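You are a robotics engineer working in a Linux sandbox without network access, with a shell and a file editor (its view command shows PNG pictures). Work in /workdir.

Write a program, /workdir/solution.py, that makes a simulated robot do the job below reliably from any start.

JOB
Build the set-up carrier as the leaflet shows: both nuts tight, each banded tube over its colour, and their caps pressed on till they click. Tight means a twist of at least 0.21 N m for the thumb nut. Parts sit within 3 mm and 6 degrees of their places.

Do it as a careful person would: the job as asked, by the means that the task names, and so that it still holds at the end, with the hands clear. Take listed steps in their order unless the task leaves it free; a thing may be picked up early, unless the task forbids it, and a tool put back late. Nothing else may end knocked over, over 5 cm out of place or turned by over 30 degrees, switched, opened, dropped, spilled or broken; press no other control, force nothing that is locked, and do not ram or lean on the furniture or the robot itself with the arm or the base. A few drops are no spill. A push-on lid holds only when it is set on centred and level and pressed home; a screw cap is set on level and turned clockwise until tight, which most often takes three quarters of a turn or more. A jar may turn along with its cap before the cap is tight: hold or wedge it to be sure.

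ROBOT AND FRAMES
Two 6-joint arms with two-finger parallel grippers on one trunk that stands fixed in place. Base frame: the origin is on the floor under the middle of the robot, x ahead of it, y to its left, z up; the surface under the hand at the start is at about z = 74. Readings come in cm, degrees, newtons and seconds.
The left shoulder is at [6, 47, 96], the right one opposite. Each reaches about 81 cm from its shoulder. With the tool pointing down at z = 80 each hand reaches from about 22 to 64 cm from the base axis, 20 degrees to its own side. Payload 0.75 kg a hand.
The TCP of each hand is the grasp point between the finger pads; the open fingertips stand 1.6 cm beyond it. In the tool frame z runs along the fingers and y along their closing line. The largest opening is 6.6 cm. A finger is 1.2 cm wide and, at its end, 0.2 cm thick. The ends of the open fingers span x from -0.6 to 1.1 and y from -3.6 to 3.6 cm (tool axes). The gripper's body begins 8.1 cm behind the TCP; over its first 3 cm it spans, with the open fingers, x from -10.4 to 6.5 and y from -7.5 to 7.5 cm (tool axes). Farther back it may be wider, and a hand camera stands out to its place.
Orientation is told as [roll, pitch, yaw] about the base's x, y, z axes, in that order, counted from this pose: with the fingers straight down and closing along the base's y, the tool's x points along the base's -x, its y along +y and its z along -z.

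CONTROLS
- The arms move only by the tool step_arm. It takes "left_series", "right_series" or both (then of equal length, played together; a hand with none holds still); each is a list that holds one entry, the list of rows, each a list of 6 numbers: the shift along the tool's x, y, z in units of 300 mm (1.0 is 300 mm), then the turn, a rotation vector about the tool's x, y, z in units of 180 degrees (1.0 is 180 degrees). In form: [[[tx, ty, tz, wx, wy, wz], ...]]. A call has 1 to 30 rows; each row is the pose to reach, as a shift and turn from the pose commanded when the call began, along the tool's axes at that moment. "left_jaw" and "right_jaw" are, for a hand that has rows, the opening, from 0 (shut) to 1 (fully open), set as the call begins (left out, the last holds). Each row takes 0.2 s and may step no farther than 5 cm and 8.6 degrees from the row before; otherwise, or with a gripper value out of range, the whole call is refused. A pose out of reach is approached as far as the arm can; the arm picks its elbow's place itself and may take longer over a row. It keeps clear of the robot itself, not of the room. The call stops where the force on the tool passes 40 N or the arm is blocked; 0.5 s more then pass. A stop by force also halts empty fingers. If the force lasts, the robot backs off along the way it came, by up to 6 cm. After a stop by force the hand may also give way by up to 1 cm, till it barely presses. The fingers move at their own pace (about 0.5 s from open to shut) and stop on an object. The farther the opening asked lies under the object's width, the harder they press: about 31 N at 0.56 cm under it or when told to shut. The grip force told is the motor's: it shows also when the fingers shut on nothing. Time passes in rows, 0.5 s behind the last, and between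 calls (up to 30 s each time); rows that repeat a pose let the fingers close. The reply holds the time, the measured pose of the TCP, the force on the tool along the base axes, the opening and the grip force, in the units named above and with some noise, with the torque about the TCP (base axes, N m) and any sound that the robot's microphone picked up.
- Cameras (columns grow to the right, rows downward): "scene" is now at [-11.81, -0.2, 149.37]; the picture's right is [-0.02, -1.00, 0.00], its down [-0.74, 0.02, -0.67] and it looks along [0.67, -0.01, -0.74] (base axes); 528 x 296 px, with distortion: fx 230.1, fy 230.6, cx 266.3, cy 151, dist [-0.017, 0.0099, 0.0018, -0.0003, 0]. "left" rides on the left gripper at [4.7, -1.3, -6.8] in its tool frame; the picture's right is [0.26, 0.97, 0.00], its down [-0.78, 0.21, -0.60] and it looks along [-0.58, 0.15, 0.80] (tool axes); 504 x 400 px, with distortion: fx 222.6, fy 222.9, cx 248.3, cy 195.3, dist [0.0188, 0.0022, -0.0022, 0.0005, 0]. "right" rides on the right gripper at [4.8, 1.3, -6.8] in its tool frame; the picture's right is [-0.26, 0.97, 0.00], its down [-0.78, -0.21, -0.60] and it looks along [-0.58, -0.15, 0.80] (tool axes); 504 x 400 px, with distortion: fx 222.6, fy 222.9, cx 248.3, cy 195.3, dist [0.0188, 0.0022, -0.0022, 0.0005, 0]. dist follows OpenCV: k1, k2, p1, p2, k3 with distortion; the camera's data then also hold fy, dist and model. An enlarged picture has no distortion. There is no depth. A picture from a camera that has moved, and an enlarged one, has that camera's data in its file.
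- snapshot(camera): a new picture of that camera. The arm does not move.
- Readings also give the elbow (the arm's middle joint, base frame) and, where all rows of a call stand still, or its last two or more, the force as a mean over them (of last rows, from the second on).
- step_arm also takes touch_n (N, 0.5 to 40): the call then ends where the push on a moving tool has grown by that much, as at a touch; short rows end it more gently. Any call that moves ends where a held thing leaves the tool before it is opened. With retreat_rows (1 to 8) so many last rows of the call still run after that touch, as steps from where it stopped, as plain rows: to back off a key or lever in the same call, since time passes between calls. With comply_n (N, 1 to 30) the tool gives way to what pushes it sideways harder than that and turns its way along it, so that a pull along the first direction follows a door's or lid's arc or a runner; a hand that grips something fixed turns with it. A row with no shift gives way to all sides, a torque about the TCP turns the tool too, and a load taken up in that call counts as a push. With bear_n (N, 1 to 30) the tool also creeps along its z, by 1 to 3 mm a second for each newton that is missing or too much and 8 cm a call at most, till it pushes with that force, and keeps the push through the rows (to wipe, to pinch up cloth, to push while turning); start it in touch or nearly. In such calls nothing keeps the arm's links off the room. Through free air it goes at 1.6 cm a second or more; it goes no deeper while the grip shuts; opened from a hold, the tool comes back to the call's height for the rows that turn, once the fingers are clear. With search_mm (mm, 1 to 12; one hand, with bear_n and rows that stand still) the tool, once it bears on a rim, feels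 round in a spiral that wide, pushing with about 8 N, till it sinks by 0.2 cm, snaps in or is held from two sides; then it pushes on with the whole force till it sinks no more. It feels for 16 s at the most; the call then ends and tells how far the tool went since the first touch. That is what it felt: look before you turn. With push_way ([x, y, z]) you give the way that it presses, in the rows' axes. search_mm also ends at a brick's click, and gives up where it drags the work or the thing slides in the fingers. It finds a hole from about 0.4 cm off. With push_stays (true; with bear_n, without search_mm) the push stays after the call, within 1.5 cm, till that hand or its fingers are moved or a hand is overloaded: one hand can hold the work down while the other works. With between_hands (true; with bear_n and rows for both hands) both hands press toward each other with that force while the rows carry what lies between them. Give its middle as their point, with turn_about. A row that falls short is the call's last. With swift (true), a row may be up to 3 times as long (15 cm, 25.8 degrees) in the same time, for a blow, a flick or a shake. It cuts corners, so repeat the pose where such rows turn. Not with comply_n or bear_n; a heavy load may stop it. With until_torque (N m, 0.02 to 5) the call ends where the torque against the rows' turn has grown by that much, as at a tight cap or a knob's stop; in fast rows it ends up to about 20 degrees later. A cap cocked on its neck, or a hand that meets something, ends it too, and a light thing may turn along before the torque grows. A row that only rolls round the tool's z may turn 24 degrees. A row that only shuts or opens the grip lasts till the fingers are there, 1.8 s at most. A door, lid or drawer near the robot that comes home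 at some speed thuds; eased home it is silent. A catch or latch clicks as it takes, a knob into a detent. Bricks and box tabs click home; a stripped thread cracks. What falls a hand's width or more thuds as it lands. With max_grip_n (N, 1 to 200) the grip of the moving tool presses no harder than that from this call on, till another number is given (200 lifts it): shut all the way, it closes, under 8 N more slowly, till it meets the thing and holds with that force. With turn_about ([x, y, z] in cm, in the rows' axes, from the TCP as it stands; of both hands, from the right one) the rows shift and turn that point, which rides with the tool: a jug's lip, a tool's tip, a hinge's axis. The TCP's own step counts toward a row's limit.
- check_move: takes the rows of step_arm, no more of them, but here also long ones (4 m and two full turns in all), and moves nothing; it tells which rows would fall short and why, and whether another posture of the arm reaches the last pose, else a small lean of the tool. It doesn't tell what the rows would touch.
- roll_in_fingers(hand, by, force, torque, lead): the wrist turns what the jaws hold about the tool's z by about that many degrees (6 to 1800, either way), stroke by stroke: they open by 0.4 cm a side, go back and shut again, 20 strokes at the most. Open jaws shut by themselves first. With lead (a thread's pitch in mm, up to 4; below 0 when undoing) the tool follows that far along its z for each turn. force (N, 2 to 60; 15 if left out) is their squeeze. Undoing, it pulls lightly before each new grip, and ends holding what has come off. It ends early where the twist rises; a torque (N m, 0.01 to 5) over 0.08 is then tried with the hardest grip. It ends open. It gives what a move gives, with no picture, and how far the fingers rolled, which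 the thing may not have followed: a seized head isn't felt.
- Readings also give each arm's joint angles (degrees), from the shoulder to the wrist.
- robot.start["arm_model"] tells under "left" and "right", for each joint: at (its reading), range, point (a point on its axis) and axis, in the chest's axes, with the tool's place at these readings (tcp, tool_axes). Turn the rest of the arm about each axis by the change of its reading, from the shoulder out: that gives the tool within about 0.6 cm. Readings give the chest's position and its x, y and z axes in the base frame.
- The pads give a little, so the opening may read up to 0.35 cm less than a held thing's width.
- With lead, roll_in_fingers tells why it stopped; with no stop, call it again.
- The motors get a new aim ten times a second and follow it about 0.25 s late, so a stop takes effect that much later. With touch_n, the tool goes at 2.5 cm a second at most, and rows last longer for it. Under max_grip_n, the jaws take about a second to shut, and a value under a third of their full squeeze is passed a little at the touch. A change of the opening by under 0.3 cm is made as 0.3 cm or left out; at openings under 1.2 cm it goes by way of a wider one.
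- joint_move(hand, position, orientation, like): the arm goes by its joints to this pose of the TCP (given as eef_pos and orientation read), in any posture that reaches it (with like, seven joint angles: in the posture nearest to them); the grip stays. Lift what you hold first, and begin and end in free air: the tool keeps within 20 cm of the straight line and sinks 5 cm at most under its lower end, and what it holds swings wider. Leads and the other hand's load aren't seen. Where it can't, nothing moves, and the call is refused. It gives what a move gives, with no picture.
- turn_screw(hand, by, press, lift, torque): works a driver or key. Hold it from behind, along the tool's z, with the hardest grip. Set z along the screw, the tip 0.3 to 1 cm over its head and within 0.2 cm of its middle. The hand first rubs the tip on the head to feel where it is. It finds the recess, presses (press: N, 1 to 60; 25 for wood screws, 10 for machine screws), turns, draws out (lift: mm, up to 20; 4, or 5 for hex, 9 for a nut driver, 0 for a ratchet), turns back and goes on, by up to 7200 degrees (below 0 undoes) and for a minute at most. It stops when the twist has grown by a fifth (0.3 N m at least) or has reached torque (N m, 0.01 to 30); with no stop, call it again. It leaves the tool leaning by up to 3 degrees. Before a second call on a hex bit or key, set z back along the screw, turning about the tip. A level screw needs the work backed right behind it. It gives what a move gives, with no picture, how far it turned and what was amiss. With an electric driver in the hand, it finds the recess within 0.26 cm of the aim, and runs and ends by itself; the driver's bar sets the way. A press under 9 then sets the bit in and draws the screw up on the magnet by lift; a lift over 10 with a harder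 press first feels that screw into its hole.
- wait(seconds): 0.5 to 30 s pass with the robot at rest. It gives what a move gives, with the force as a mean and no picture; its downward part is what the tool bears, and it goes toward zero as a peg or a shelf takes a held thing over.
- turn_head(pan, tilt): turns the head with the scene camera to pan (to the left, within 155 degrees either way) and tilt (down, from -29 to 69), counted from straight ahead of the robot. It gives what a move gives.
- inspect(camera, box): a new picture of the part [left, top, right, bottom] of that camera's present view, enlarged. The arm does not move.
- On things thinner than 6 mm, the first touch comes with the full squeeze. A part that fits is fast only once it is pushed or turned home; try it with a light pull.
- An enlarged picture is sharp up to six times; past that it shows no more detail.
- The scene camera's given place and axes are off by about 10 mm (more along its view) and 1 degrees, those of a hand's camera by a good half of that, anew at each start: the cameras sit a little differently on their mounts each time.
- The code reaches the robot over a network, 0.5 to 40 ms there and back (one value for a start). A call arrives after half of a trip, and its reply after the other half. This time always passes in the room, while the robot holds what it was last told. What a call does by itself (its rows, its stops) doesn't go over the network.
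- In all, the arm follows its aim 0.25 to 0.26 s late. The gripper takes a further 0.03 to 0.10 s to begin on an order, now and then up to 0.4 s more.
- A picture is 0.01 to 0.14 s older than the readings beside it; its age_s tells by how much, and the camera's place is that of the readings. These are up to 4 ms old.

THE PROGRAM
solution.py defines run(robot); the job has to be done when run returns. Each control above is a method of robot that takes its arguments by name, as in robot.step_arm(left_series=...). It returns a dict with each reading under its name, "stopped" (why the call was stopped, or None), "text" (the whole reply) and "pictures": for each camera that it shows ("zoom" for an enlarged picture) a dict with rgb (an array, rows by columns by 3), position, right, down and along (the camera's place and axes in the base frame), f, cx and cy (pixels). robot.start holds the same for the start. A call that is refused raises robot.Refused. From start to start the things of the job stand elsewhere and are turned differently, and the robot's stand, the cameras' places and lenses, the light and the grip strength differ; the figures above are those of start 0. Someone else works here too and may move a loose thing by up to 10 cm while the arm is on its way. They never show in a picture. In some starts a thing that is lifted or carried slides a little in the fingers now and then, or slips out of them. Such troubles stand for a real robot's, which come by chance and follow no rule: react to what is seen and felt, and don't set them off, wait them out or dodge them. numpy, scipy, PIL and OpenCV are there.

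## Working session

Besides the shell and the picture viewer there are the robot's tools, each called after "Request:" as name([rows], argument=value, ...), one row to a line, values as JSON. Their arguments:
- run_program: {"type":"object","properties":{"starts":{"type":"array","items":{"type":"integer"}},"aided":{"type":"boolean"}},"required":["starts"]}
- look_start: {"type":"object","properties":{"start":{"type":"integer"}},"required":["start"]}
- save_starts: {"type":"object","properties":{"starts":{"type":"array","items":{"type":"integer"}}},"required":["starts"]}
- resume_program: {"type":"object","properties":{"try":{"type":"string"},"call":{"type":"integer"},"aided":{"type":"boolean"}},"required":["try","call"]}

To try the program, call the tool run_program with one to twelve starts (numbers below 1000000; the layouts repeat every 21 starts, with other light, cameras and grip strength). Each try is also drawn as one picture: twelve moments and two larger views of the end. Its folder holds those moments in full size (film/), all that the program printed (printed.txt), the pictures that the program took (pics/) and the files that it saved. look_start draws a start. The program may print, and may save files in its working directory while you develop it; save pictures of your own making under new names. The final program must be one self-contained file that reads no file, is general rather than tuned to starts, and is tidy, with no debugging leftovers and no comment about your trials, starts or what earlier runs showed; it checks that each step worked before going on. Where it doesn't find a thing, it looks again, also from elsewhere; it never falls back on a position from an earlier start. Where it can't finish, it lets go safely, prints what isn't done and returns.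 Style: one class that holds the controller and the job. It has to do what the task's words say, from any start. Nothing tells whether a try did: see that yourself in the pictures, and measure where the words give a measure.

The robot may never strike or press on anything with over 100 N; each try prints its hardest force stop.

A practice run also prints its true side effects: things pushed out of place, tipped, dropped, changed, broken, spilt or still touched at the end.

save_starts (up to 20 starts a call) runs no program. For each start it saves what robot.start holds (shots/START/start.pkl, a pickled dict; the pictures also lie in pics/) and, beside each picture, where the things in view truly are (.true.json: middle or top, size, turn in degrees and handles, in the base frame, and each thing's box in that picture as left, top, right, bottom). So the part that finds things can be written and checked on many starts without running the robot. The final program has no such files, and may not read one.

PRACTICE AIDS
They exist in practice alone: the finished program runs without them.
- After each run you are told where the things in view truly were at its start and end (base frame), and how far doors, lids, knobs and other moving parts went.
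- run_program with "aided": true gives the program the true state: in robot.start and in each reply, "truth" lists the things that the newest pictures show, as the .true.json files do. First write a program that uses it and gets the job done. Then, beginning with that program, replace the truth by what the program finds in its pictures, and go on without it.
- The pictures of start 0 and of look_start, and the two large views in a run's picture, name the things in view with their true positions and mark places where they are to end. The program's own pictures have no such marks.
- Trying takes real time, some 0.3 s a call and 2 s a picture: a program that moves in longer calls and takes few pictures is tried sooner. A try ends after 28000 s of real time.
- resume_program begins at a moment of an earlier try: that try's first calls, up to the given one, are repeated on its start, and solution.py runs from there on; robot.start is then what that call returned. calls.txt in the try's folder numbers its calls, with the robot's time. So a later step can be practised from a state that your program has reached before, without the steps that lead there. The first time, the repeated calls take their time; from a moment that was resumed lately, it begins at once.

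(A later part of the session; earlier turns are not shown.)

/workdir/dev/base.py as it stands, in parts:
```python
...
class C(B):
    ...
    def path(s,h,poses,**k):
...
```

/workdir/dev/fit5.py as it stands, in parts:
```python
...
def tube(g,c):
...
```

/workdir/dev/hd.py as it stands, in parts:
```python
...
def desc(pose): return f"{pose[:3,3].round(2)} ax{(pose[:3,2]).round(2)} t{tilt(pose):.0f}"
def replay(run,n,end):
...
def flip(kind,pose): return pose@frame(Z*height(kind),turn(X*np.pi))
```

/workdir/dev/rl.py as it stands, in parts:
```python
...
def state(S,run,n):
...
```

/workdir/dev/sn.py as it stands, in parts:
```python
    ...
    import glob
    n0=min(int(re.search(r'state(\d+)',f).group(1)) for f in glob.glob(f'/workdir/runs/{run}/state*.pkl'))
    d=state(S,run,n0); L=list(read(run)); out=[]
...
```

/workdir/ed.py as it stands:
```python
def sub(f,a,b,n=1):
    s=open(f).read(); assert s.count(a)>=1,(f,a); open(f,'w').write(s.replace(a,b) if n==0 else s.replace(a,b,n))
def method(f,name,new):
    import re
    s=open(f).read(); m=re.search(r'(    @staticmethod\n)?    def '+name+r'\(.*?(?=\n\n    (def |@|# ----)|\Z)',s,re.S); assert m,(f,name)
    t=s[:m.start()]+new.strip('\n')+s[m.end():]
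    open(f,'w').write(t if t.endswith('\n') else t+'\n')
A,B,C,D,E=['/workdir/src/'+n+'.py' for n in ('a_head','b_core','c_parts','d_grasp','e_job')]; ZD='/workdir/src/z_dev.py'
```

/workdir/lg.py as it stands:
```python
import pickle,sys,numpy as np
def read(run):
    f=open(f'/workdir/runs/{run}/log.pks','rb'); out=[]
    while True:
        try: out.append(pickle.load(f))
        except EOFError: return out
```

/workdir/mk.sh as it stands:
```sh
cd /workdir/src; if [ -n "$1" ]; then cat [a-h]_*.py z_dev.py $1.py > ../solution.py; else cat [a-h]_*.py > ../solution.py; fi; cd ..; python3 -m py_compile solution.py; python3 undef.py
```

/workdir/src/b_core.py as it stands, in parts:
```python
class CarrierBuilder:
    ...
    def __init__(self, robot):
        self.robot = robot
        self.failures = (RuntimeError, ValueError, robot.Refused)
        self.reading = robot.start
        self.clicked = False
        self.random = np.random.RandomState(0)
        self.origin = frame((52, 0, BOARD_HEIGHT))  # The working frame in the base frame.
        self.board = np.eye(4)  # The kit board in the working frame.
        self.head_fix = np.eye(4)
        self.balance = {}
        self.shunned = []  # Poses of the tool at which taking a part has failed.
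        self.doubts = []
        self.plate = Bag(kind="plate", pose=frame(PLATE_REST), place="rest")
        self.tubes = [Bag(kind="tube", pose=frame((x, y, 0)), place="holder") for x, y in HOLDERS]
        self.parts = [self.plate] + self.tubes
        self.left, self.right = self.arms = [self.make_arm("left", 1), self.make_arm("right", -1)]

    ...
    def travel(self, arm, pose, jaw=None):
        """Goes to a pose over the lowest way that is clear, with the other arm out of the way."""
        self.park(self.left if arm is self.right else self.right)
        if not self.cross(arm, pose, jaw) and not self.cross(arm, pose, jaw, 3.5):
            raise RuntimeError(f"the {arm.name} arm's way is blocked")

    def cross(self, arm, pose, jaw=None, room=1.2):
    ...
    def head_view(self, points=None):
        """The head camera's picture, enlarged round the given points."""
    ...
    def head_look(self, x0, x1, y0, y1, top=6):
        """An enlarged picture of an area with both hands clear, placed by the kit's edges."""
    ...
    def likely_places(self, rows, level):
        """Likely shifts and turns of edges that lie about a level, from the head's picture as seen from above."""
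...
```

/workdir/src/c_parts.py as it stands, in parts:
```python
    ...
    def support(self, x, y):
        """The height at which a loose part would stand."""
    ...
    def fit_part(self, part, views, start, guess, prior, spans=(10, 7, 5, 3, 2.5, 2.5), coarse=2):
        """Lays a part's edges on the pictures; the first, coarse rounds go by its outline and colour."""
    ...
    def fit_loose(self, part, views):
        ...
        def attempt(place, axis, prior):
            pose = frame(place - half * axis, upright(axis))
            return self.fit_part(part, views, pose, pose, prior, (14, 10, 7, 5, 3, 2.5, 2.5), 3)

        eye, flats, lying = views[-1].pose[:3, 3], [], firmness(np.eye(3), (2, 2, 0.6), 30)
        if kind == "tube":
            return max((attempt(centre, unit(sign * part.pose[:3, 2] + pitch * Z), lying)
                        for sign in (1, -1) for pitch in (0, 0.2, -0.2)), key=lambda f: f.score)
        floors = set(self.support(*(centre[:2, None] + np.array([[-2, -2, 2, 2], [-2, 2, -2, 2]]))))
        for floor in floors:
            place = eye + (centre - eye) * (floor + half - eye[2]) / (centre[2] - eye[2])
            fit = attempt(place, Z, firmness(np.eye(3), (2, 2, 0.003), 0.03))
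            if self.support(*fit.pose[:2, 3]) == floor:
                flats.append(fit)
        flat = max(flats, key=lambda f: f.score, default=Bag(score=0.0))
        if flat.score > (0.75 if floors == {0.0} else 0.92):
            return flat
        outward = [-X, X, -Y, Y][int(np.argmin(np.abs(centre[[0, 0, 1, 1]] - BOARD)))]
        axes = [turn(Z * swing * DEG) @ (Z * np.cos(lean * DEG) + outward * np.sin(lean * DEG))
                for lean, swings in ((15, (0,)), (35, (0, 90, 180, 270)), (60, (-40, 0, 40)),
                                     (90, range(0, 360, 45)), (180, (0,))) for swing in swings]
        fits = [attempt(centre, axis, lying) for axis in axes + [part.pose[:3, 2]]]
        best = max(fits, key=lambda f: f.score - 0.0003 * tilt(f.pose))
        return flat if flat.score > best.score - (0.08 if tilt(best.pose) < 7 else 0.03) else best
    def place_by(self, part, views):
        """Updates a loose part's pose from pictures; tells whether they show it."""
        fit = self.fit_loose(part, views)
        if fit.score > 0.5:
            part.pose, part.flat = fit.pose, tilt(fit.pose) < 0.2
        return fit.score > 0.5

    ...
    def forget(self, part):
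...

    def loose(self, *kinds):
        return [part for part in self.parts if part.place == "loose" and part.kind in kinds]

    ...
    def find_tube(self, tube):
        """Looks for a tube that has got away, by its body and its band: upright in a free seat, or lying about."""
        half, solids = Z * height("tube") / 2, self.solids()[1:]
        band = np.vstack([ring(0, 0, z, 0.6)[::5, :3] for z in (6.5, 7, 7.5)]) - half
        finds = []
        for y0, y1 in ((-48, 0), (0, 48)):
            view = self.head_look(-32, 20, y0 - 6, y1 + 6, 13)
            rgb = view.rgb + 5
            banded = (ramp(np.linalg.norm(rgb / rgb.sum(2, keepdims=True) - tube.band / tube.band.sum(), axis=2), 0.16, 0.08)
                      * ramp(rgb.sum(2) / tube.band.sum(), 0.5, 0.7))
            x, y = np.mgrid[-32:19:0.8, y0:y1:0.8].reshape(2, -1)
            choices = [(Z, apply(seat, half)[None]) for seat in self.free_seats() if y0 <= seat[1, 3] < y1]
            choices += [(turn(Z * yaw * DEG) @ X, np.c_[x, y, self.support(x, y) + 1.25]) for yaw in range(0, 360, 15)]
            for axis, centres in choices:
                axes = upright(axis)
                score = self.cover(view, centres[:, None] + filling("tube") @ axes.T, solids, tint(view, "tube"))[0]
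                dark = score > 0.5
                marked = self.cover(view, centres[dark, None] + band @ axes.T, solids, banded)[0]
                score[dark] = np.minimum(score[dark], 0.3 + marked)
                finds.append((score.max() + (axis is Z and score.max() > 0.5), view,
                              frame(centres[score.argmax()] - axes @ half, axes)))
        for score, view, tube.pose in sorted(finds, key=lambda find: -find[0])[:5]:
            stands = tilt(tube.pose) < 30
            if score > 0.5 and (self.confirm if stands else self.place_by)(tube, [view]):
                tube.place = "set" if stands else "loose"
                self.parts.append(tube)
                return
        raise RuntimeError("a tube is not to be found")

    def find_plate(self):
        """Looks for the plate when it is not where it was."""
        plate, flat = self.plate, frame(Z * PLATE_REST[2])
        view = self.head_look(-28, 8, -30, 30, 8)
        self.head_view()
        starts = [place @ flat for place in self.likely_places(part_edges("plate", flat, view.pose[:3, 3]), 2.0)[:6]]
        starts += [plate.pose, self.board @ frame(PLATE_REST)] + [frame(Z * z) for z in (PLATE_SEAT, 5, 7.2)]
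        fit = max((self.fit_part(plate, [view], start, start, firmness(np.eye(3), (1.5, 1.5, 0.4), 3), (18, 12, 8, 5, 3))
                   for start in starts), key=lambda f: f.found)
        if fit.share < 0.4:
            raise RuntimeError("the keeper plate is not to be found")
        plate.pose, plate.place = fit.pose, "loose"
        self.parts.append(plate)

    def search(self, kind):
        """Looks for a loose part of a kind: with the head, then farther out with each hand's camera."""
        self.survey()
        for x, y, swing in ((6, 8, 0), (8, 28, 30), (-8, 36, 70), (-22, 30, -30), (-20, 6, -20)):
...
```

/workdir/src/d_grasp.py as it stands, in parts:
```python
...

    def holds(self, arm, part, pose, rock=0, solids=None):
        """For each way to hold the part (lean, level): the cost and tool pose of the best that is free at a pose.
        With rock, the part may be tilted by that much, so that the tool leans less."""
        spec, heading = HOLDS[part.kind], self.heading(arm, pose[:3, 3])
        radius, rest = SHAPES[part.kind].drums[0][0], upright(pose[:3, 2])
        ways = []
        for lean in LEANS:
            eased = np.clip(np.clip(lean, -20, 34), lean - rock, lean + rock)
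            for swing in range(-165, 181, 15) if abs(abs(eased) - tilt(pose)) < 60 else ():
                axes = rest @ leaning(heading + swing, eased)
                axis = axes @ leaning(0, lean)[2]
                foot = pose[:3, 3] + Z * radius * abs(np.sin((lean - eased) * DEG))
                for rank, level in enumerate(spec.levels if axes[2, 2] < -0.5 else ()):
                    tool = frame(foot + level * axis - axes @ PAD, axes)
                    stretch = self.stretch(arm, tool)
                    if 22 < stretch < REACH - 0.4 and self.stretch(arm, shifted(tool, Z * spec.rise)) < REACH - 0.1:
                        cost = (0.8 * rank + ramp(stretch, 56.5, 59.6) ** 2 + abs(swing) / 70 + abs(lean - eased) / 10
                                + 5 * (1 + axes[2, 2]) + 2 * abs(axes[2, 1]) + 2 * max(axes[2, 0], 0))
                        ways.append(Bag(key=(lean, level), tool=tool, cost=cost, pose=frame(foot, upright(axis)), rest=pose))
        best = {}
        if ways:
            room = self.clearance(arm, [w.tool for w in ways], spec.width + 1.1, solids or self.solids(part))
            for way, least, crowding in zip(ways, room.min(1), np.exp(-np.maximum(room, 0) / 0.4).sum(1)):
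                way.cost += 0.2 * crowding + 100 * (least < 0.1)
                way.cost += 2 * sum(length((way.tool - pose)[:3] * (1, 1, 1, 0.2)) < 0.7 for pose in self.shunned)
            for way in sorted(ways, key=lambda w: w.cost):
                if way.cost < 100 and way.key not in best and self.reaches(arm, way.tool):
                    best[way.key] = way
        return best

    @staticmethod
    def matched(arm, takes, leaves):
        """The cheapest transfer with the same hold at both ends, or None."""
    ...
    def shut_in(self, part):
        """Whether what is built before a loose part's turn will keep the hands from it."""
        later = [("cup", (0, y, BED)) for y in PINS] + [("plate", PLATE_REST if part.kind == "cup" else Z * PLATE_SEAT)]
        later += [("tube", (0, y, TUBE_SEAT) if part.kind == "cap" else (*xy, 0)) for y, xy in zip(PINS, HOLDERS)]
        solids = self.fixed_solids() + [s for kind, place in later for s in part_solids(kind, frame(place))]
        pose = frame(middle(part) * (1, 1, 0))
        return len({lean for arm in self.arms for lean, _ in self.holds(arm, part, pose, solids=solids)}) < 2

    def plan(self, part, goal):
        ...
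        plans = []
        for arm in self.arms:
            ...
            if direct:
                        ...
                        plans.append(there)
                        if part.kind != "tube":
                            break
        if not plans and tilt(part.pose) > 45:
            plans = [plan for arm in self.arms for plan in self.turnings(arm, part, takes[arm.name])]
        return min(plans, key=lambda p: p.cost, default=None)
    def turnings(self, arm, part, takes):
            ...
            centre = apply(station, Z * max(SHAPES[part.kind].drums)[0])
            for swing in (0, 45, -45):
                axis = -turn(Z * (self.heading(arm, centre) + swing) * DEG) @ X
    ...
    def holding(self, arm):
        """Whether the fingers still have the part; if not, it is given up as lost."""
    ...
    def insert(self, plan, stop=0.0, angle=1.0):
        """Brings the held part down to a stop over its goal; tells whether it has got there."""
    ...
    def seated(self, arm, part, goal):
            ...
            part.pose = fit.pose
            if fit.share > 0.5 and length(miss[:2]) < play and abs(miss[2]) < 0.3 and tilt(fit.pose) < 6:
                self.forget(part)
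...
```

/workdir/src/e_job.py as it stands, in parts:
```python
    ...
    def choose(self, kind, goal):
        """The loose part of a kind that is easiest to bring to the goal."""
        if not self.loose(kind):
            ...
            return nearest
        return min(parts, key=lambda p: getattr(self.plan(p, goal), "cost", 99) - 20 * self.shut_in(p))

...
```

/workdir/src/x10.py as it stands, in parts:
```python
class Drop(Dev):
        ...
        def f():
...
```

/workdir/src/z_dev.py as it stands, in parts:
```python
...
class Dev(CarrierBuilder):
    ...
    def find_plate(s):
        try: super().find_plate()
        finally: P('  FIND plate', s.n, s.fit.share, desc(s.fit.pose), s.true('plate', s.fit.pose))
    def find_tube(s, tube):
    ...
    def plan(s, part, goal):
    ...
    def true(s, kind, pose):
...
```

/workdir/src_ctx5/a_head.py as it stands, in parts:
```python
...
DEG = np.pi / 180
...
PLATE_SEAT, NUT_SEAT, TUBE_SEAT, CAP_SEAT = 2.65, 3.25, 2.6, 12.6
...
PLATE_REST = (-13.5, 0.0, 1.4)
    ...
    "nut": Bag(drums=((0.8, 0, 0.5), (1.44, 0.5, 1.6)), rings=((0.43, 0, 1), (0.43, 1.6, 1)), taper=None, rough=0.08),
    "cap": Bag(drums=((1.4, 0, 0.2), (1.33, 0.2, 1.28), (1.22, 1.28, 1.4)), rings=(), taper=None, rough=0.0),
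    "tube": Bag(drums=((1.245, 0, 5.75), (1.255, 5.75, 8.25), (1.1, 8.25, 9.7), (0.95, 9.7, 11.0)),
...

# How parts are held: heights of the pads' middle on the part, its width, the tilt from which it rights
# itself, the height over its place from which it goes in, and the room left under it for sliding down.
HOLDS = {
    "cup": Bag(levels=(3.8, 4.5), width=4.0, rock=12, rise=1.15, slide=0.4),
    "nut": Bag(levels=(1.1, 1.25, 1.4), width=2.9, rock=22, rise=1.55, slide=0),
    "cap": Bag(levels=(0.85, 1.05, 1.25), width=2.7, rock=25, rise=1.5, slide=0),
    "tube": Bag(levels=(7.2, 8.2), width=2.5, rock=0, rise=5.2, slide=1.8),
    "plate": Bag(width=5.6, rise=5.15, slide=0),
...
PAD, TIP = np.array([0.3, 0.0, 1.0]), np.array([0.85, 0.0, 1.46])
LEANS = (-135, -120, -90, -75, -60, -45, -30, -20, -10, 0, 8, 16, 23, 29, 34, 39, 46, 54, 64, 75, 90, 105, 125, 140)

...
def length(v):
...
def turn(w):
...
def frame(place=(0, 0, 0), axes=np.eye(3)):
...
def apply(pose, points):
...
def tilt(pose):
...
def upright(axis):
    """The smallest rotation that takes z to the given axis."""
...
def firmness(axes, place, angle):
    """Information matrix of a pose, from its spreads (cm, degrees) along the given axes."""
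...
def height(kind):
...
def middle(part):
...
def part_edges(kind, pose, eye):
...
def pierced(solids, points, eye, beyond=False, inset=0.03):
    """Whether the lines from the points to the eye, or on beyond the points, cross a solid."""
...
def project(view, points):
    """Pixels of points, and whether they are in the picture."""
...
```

View /workdir/v/m.png

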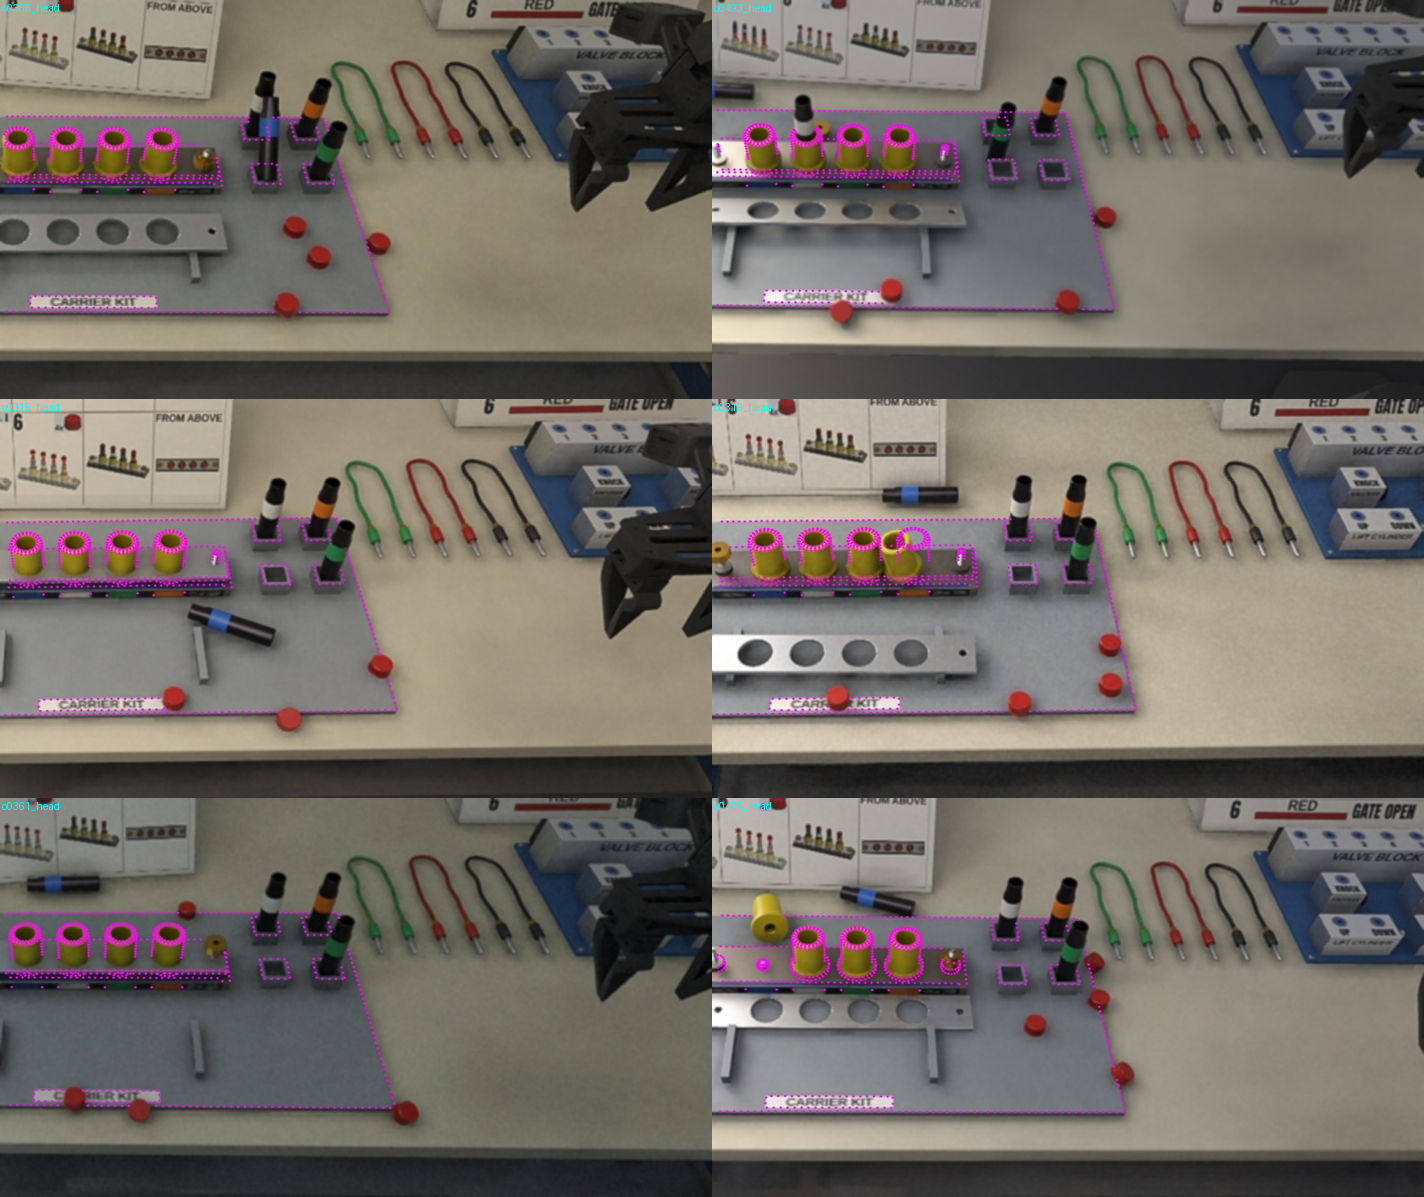

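```bash
cd /workdir; sed -i "s/f=glob.glob(\(f'.*'\))\[-1\]/f=[x for x in glob.glob(\1) if 'head' not in x and 'look' not in x][-1]/" dev/crop.py; a=024_start170; b=024_start188; rm v/m.png; python3 dev/crop.py v/m.png $a:438 $a:465 $a:469 $a:479 $a:563 $a:566 $a:569 $a:576 $b:265 $b:285 $b:289 $b:295 $b:306 $b:315 $b:329 $b:279 2>&1 | tail -1; ls v/m.png
```

```text
v/m.png
```

View /workdir/v/m.png

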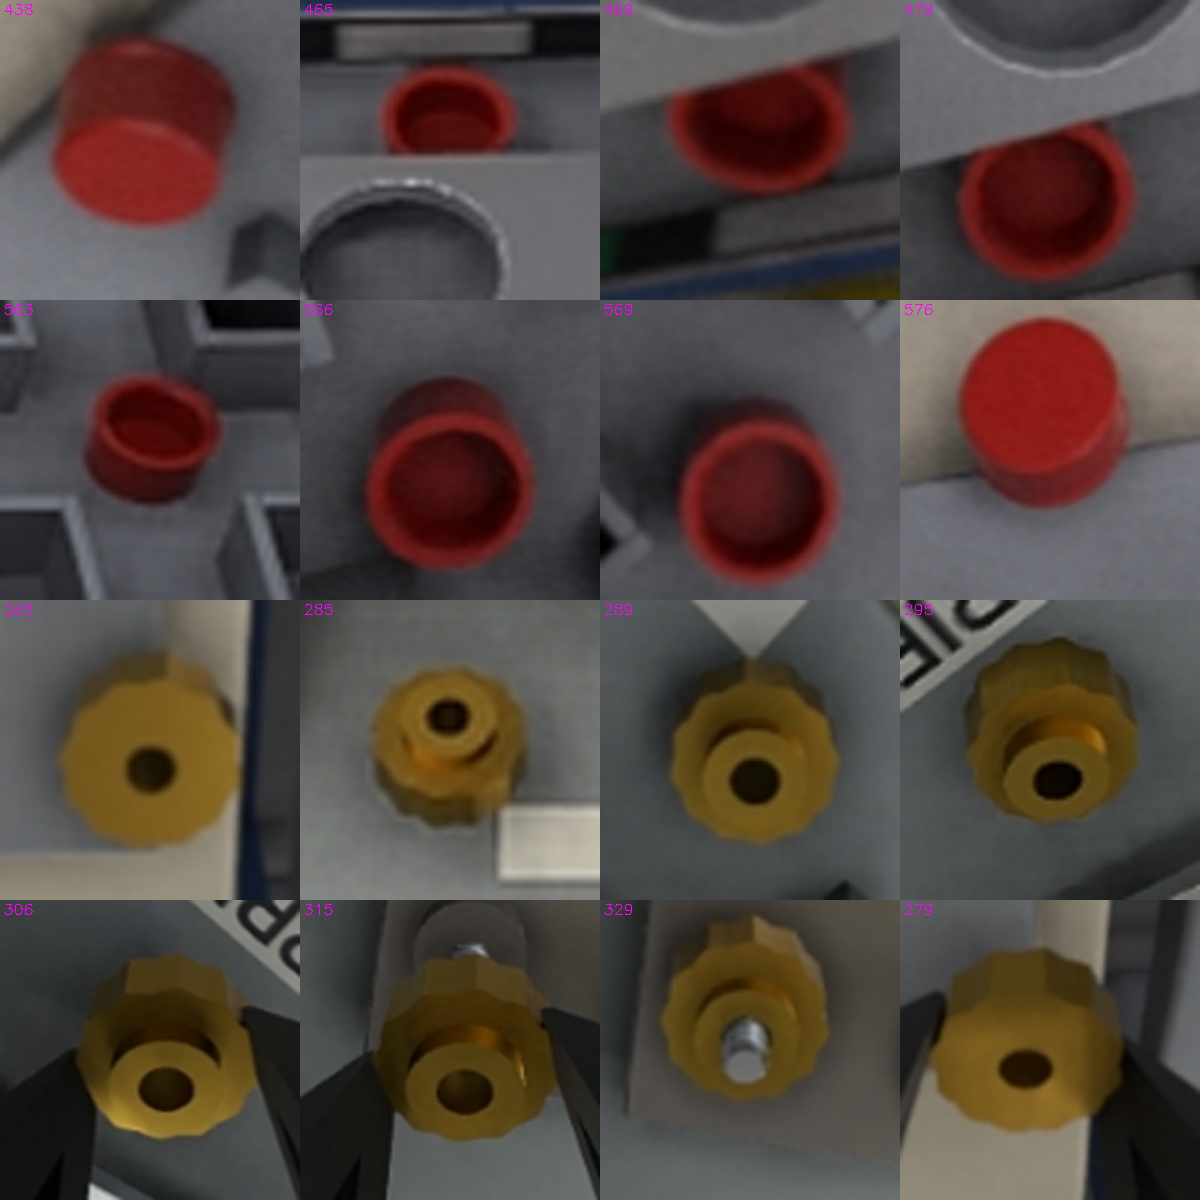

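```bash
cd /workdir; cat > /tmp/e4.py <<'E'
import sys; sys.path.insert(0,'/workdir')
from ed import *
sub(A,'''(1.22, 1.28, 1.4)), rings=(), taper''','''(1.22, 1.28, 1.4)), rings=((1.12, 0, 1),), taper''')
sub(A,'''# How parts are held: heights of the pads' middle on the part, its width, the tilt from which it rights
# itself, the height over its place from which it goes in, and the room left under it for sliding down.
HOLDS = {
    "cup": Bag(levels=(3.8, 4.5), width=4.0, rock=12, rise=1.15, slide=0.4),
    "nut": Bag(levels=(1.1, 1.25, 1.4), width=2.9, rock=22, rise=1.55, slide=0),
    "cap": Bag(levels=(0.85, 1.05, 1.25), width=2.7, rock=25, rise=1.5, slide=0),
''','''# The score from which a picture shows a part to be in its place.
SEEN = {"cup": 0.5, "plate": 0.7, "nut": 0.66, "tube": 0.5, "cap": 0.45}

# How parts are held: heights of the pads' middle on the part, its width, the tilt from which it rights
# itself, the height over its place from which it goes in, and the room left under it for sliding down.
HOLDS = {
    "cup": Bag(levels=(3.8, 4.5), width=4.0, rock=12, rise=1.15, slide=0.4),
    "nut": Bag(levels=(1.1, 1.25, 1.4, 0.7), width=2.9, rock=22, rise=1.55, slide=0),
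    "cap": Bag(levels=(0.85, 1.05, 1.25, 0.45), width=2.7, rock=25, rise=1.5, slide=0),
''')
sub(A,"LEANS = (-135,","TIGHT = 30  # The cost of a hold that leaves no room to spare.\nLEANS = (-135,")
sub(D,"if fit.share > 0.5 and length(miss[:2]) < play","if fit.score > SEEN[part.kind] and length(miss[:2]) < play")
sub(D,"def holds(self, arm, part, pose, rock=0, solids=None):","def holds(self, arm, part, pose, rock=0, solids=None, step=15):")
sub(D,"range(-165, 181, 15) if","range(-165, 181, step) if")
sub(D,"0.2 * crowding + 100 * (least < 0.1)","0.2 * crowding + (least < 0.1) * (TIGHT + 10 - 60 * least) + 100 * (least < -0.2)")
sub(D,'''                    best[way.key] = way
        return best
''','''                    best[way.key] = way
            if step > 5 and not solids and all(way.cost > TIGHT for way in best.values()):
                return self.holds(arm, part, pose, rock, step=5)
        return best
''')
sub(D,'''        return len({lean for arm in self.arms for lean, _ in self.holds(arm, part, pose, solids=solids)}) < 2
''','''        ways = [way for arm in self.arms for way in self.holds(arm, part, pose, solids=solids).values()]
        return len({way.key[0] for way in ways if way.cost < TIGHT}) < 2
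''')
sub(D,'''        if not plans and tilt(part.pose) > 45:
            plans = [plan''','''        if tilt(part.pose) > 45 and all(p.cost > TIGHT for p in plans):
            plans += [plan''')
sub(D,'''                        if part.kind != "tube":
''','''                        if part.kind != "tube" and there.cost < start + TIGHT:
''')
sub(D,"for swing in (0, 45, -45):","for swing in (0, 45, -45, 80, -80):")
sub(E,'''        """The loose part of a kind that is easiest to bring to the goal."""''','''        """The loose part of a kind to take next: one in the way, one that is getting shut in, else the easiest."""''')
sub(E,'''        return min(parts, key=lambda p: getattr(self.plan(p, goal), "cost", 99) - 20 * self.shut_in(p))''','''        return min(parts, key=lambda p: getattr(self.plan(p, goal), "cost", 999)
                   - TIGHT * (tilt(p.pose) > 60 or self.shut_in(p)))''')
sub(B,'''        if not self.cross(arm, pose, jaw) and not self.cross(arm, pose, jaw, 3.5):
            raise RuntimeError(f"the {arm.name} arm's way is blocked")
''','''        for room in (1.2, 3.5, 5.0):
            self.holding(arm)
            if self.cross(arm, pose, jaw, room):
                return
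        raise RuntimeError(f"the {arm.name} arm's way is blocked")
''')
sub(C,'''        for floor in floors:
            place = eye + (centre - eye) * (floor + half - eye[2]) / (centre[2] - eye[2])
            fit = attempt(place, Z, firmness(np.eye(3), (2, 2, 0.003), 0.03))
            if self.support(*fit.pose[:2, 3]) == floor:
                flats.append(fit)
        flat = max(flats, key=lambda f: f.score, default=Bag(score=0.0))
''','''        for floor in floors:
            place = eye + (centre - eye) * (floor + half - eye[2]) / (centre[2] - eye[2])
            fits = [attempt(place, axis, firmness(np.eye(3), (2, 2, 0.003), 0.03)) for axis in (Z, -Z)]
            flats += [fit for fit in fits if self.support(*fit.pose[:2, 3]) == floor]
        flat = max(flats, key=lambda f: f.score - 0.0003 * tilt(f.pose), default=Bag(score=0.0))
''')
sub(C,"part.pose, part.flat = fit.pose, tilt(fit.pose) < 0.2","part.pose, part.flat = fit.pose, abs(tilt(fit.pose) - 90) > 89.8")
sub(C,"view = self.head_look(-32, 20, y0 - 6, y1 + 6, 13)","view = self.head_look(-28, 20, y0 - 6, y1 + 6, 13)")
sub(C,"x, y = np.mgrid[-32:19:0.8, y0:y1:0.8].reshape(2, -1)","x, y = np.mgrid[-25:19:0.8, y0:y1:0.8].reshape(2, -1)\n            floor = np.c_[x, y, self.support(x, y)]")
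sub(C,"choices += [(turn(Z * yaw * DEG) @ X, np.c_[x, y, self.support(x, y) + 1.25]) for yaw in range(0, 360, 15)]","choices += [(Z, floor + half)] + [(turn(Z * yaw * DEG) @ X, floor + 1.25 * Z) for yaw in range(0, 360, 15)]")
sub(C,'''                finds.append((score.max() + (axis is Z and score.max() > 0.5), view,
                              frame(centres[score.argmax()] - axes @ half, axes)))
        for score, view, tube.pose in sorted(finds, key=lambda find: -find[0])[:5]:
            stands = tilt(tube.pose) < 30
            if score > 0.5 and (self.confirm if stands else self.place_by)(tube, [view]):
                tube.place = "set" if stands else "loose"
                self.parts.append(tube)
                return
''','''                if score.max() > 0.5:
                    finds.append(Bag(seat=len(centres) == 1, score=score.max() + 0.1 * axis[2], view=view,
                                     pose=frame(centres[score.argmax()] - axes @ half, axes)))
        for find in sorted(finds, key=lambda f: self.shuns(f.pose) / 4 - f.score - 0.15 * f.seat)[:5]:
            tube.pose = find.pose
            if (self.confirm if find.seat else self.place_by)(tube, [find.view]):
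                tube.place = "set" if find.seat else "loose"
                self.parts.append(tube)
                self.shunned.append(find.pose)
                return
''')
sub(C,'''by its body and its band: upright in a free seat, or lying about."""''','''by its body and its band: in a free seat, standing or lying about."""''')
sub(C,'''    def loose(self, *kinds):''','''    def shuns(self, pose):
        return sum(length((pose - other)[:3] * (1, 1, 1, 0.2)) < 0.7 for other in self.shunned)

    def loose(self, *kinds):''')
sub(D,"                way.cost += 2 * sum(length((way.tool - pose)[:3] * (1, 1, 1, 0.2)) < 0.7 for pose in self.shunned)\n","                way.cost += 2 * self.shuns(way.tool)\n")
sub(B,"# Poses of the tool at which taking a part has failed.","# Poses that have been tried, so that the next attempt differs.")
method(C,'find_plate','''
    def find_plate(self):
        """Looks for the plate when it is not where it was: anywhere, and under the way that it is carried."""
        plate, flat = self.plate, frame(Z * PLATE_REST[2])
        view = self.head_look(-28, 8, -30, 30, 8)
        self.head_view()
        starts = [place @ flat for place in self.likely_places(part_edges("plate", flat, view.pose[:3, 3]), 2.0)[:6]]
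        starts += [frame((x, 0, 1.4)) for x in np.arange(-21, -4, 1.5)] + [frame(Z * z) for z in (PLATE_SEAT, 5, 7.2)]
        starts += [frame((x, 0, 2.5), turn(-Y * DEG * lean)) for x, lean in ((-6, 20), (-4.5, 40), (-3.5, 70))]
        prior = firmness(np.eye(3), (1.5, 1.5, 0.8), (3, 12, 3))
        fit = max((self.fit_part(plate, [view], start, start, prior, (18, 12, 8, 5, 3, 2.5)) for start in starts),
                  key=lambda f: f.share)
        if fit.share < 0.5:
            raise RuntimeError("the keeper plate is not to be found")
        plate.pose, plate.place = fit.pose, "loose"
        self.parts.append(plate)
''')
sub(ZD,"s.fit.share, desc(s.fit.pose), s.true('plate', s.fit.pose))","desc(s.plate.pose), s.true('plate', s.plate.pose))")
E
python3 /tmp/e4.py; sh mk.sh x10; cd dev; cat > fl.py <<'E'
from hd import *
import glob,re
run=sys.argv[1]; ns=sorted(int(re.search(r'state(\d+)',f).group(1)) for f in glob.glob(f'/workdir/runs/{run}/state*.pkl'))
L={i:(c,k,r) for i,c,k,r in read(run)}; R={}
shots=sorted({(int(f.split('/')[-1][1:5]),f.split('_')[-1][:3]) for k in('cap','nut') for f in glob.glob(f'/workdir/runs/{run}/o*_{k}*')})
for n,e in zip(ns,ns[1:]):
    mine=[s for s in shots if n<s[0]<=e]
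    if not mine: continue
    d,V=replay(run,n,mine[-1][0]); org=np.r_[np.round(((d.origin[:2,3]-d.left.state[12:14])-4)/5)*5+4,74.9]; d.park=lambda a:None
    for i,kind in mine[:14]:
        if i in V: v=V[i]
        else: d.robot=Bag(inspect=lambda **k:L[i][2]); v=d.head_look(0,1,0,1)
        for t in L[i][2]['truth']:
            if not t['name'].endswith(kind) or 2<t.get('tilt',50)<178: continue
            c=apply(d.board,t['centre']-org)
            if c[2]>1 or not project(v,c[None])[1][0] or (i in V and length(c-v.pose[:3,3])>20) or pierced(v.fingers,c[None],v.pose[:3,3])[0]: continue
            keep=d.parts; d.parts=[p for p in keep if p.kind!=kind]; part=Bag(kind=kind,pose=frame(c),place='loose'); sc=[]
            for ax in (Z,-Z):
                p=frame(c-ax*height(kind)/2,upright(ax)); sc.append(d.fit_part(part,[v],p,p,firmness(np.eye(3),(2,2,0.003),0.03),(14,10,7,5,3,2.5,2.5),3).score)
            d.parts=keep; R.setdefault((kind,t['tilt']>90,'hand' if i in V else 'head'),[]).append(round(100*(sc[1]-sc[0])))
print(run[-3:],{k:sorted(v)[::1 if k[1] else -1][:5] for k,v in sorted(R.items())})
E
for s in 170 188 168 171 178 186; do echo 024_start$s; done | OMP_NUM_THREADS=1 xargs -P 2 -n 1 python3 fl.py 2>&1 | tail
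```

```text
188 {('cap', False, 'hand'): [-14, -18, -18, -20, -20], ('cap', False, 'head'): [-14, -15, -15, -16], ('nut', False, 'hand'): [-18], ('nut', False, 'head'): [-10], ('nut', True, 'hand'): [6, 6, 7], ('nut', True, 'head'): [3]}
170 {('cap', False, 'hand'): [-12, -14, -17], ('cap', True, 'hand'): [1, 4, 6, 7, 8], ('cap', True, 'head'): [-1, 1, 4], ('nut', False, 'hand'): [-13]}
168 {('cap', False, 'hand'): [-12, -17, -18], ('cap', False, 'head'): [-18]}
171 {('cap', False, 'hand'): [-12, -15, -16, -19], ('cap', False, 'head'): [-11, -11, -17], ('nut', False, 'hand'): [-15]}
186 {('nut', False, 'hand'): [-14]}
178 {('cap', False, 'hand'): [-9, -13, -14, -16, -16], ('cap', False, 'head'): [-6, -12, -15], ('nut', False, 'hand'): [-9, -10], ('nut', False, 'head'): [-9, -13]}
```

```bash
cd /workdir; python3 - <<'E'
from ed import *
sub(C,"flat = max(flats, key=lambda f: f.score - 0.0003 * tilt(f.pose), default","flat = max(flats, key=lambda f: f.score, default")
E
cd dev; cat > hp.py <<'E'
from hd import *
def yl(T): return f"yaw{np.arctan2(-T[0,1],T[1,1])/DEG:.0f} lean{np.arcsin(-T[2,0])/DEG:.0f} roll{np.arcsin(T[2,1])/DEG:.0f} z{apply(T,PAD)[2]:.2f}"
def chainplan(d,part,goal):
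    d.parts.append(part); out=[]
    for _ in range(5):
        t=time.time(); p=d.plan(part,goal)
        if not p: out.append('NONE'); break
        out.append(f"{p.arm.name[0]} {yl(p.take)} > {p.rest[:2,3].round()} t{tilt(p.rest):.0f} c{p.cost:.0f} {time.time()-t:.0f}s")
        if p.final: break
        part.pose=p.rest
    d.forget(part); print(part.kind,' | '.join(out))
P=lambda k,p: Bag(kind=k,pose=p,place='loose')
d=state(S,'024_start169',212)
chainplan(d,P('nut',frame((6.5,1.7,0))),frame((0,15.5,3.95)))
chainplan(d,P('nut',flip('nut',frame((-18,1,0)))),frame((0,-15.5,3.95)))
d=state(S,'023_start165',669)
for xy in ((3,-27.7),(-7,3),(-18,-20),(9,5)):
    chainplan(d,P('cap',flip('cap',frame((*xy,0)))),frame((0,-9.3,12.6)))
for yaw in (0,90,200):
    ax=turn(Z*yaw*DEG)@X; chainplan(d,P('cap',frame(np.r_[-9,-5,1.37]-0.7*ax,upright(ax))),frame((0,-9.3,12.6)))
d=state(S,'024_start178',126); cup=[p for p in d.loose('cup') if tilt(p.pose)>45][0]; d.forget(cup); cup.place='loose'
chainplan(d,cup,frame((0,3.1,1.8)))
chainplan(d,P('cup',flip('cup',frame((-8,24,0)))),frame((0,3.1,1.8)))
E
python3 hp.py; cat > ft.py <<'E'
from hd import *
for s,n,i,k in ((188,332,367,0),(169,463,494,2),(187,286,316,0),(172,466,535,2),(184,411,474,2),(168,395,522,2)):
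    run=f'024_start{s}'
    try: d,V=replay(run,n,n)
    except Exception: continue
    L={i:(c,k,r) for i,c,k,r in read(run)}; d.park=lambda a:None; seq=iter([i-1,i]); d.robot=Bag(inspect=lambda **k: L[next(seq)][2])
    if k==2: d.tubes[1].pose=frame((0,3.1,2.6))
    t=d.tubes[k]; d.forget(t); org=np.r_[np.round(((d.origin[:2,3]-d.left.state[12:14])-4)/5)*5+4,74.9]
    tr=[(x['centre']-org,x['tilt']) for j in (i-1,i) for x in L[j][2]['truth'] if x['name'].startswith(('blue-b','white-b','green-b')[k])][:1]
    try: d.find_tube(t); print(s,t.place,middle(t),round(tilt(t.pose)),tr)
    except RuntimeError as e: print(s,e)
run='024_start186'; d,V=replay(run,295,295); L={i:(c,k,r) for i,c,k,r in read(run)}; d.park=lambda a:None; d.robot=Bag(inspect=lambda **k:L[324][2],snapshot=lambda **k:L[325][2]); d.forget(d.plate); d.find_plate(); print(desc(d.plate.pose))
E
python3 ft.py
```

```text
nut NONE
nut r yaw-95 lean-40 roll0 z0.90 > [-17. -18.] t90 c33 7s | r yaw-27 lean30 roll-4 z1.44 > [-18. -18.] t0 c11 2s | r yaw53 lean-0 roll0 z1.10 > [  0. -16.] t0 c1 1s
cap r yaw-59 lean45 roll-0 z0.95 > [ -9. -17.] t90 c86 5s | r yaw-60 lean-36 roll-4 z1.40 > [ 0. -9.] t0 c7 1s
cap l yaw-151 lean-40 roll0 z0.95 > [-15.   6.] t90 c30 8s | l yaw53 lean-36 roll4 z1.40 > [ 0. -9.] t0 c7 3s
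cap r yaw134 lean45 roll0 z0.95 > [-18. -19.] t90 c29 8s | r yaw-89 lean-36 roll1 z1.40 > [ 0. -9.] t0 c7 1s
cap NONE
cap r yaw-180 lean-0 roll-5 z1.37 > [-14. -18.] t90 c21 8s | r yaw180 lean-36 roll-1 z1.40 > [ 0. -9.] t0 c7 2s
cap l yaw90 lean-36 roll-6 z1.37 > [ 0. -9.] t0 c8 3s
cap l yaw-160 lean-36 roll5 z1.37 > [ 0. -9.] t0 c7 1s
cup NONE
cup l yaw115 lean45 roll0 z1.70 > [-13.  24.] t90 c23 2s | l yaw110 lean-36 roll-3 z2.50 > [0. 3.] t0 c7 1s
188 loose [  6.   -23.1    6.34] 12 [(array([  1.6, -23.7,   5.5]), 48)]
169 loose [  1.66 -23.11   5.53] 1 [(array([  1.6, -23.1,   5.5]), 0)]
187 loose [ -8.97 -16.69   1.13] 85 [(array([ -9.1, -16.7,   1.3]), 90)]
172 loose [  1.98 -23.92   1.33] 91 [(array([  0. , -23.2,   3.4]), 90)]
184 set [ -1.46 -30.49   5.5 ] 0 [(array([ -1.4, -30.5,   5.5]), 0)]
168 loose [ 13.82 -16.69   0.24] 100 []
[-6.77 -0.88  0.19] ax[-0.    0.01  1.  ] t0
```

```bash
cd /workdir && ls && wc -l src/*.py && cat mk.sh && cat src/x9.py
```

```text
__pycache__
dev
ed.py
lay.py
lg.py
mk.sh
mont.py
pics
rp.py
runs
shots
solution.py
src
src_ctx4
src_ctx5
start0
undef.py
v
   451 src/a_head.py
   493 src/b_core.py
   252 src/c_parts.py
   311 src/d_grasp.py
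   303 src/e_job.py
     9 src/x1.py
    39 src/x10.py
    22 src/x2.py
    15 src/x3.py
    14 src/x4.py
    17 src/x5.py
    17 src/x6.py
    20 src/x7.py
    13 src/x8.py
    14 src/x9.py
   125 src/z_dev.py
  2115 total
cd /workdir/src; if [ -n "$1" ]; then cat [a-h]_*.py z_dev.py $1.py > ../solution.py; else cat [a-h]_*.py > ../solution.py; fi; cd ..; python3 -m py_compile solution.py; python3 undef.py
def main(d):
    if not hasattr(d,'done'): d.done=[]
    steps=CarrierBuilder.steps(d)
    def wrap(name,step):
        def f():
            P('=====',name,d.n,d.reading['t'])
            try: step()
            except Exception as e: P('FAILED',name,traceback.format_exc()[-600:]); raise
            d.done.append(name); d.save()
            if name=='finding the kit': P([t.pose[:2,3] for t in d.tubes],[(p.kind,desc(p.pose)) for p in d.parts[5:]])
        return name,f
    Dev.steps=lambda s: [wrap(*x) for x in steps if x[0] not in d.done]
    d.build(); P('OVER',d.over)
    P('END',[(t['name'].split()[-1],t['centre'],t.get('tilt')) for t in getattr(d,'truth',[])])
```

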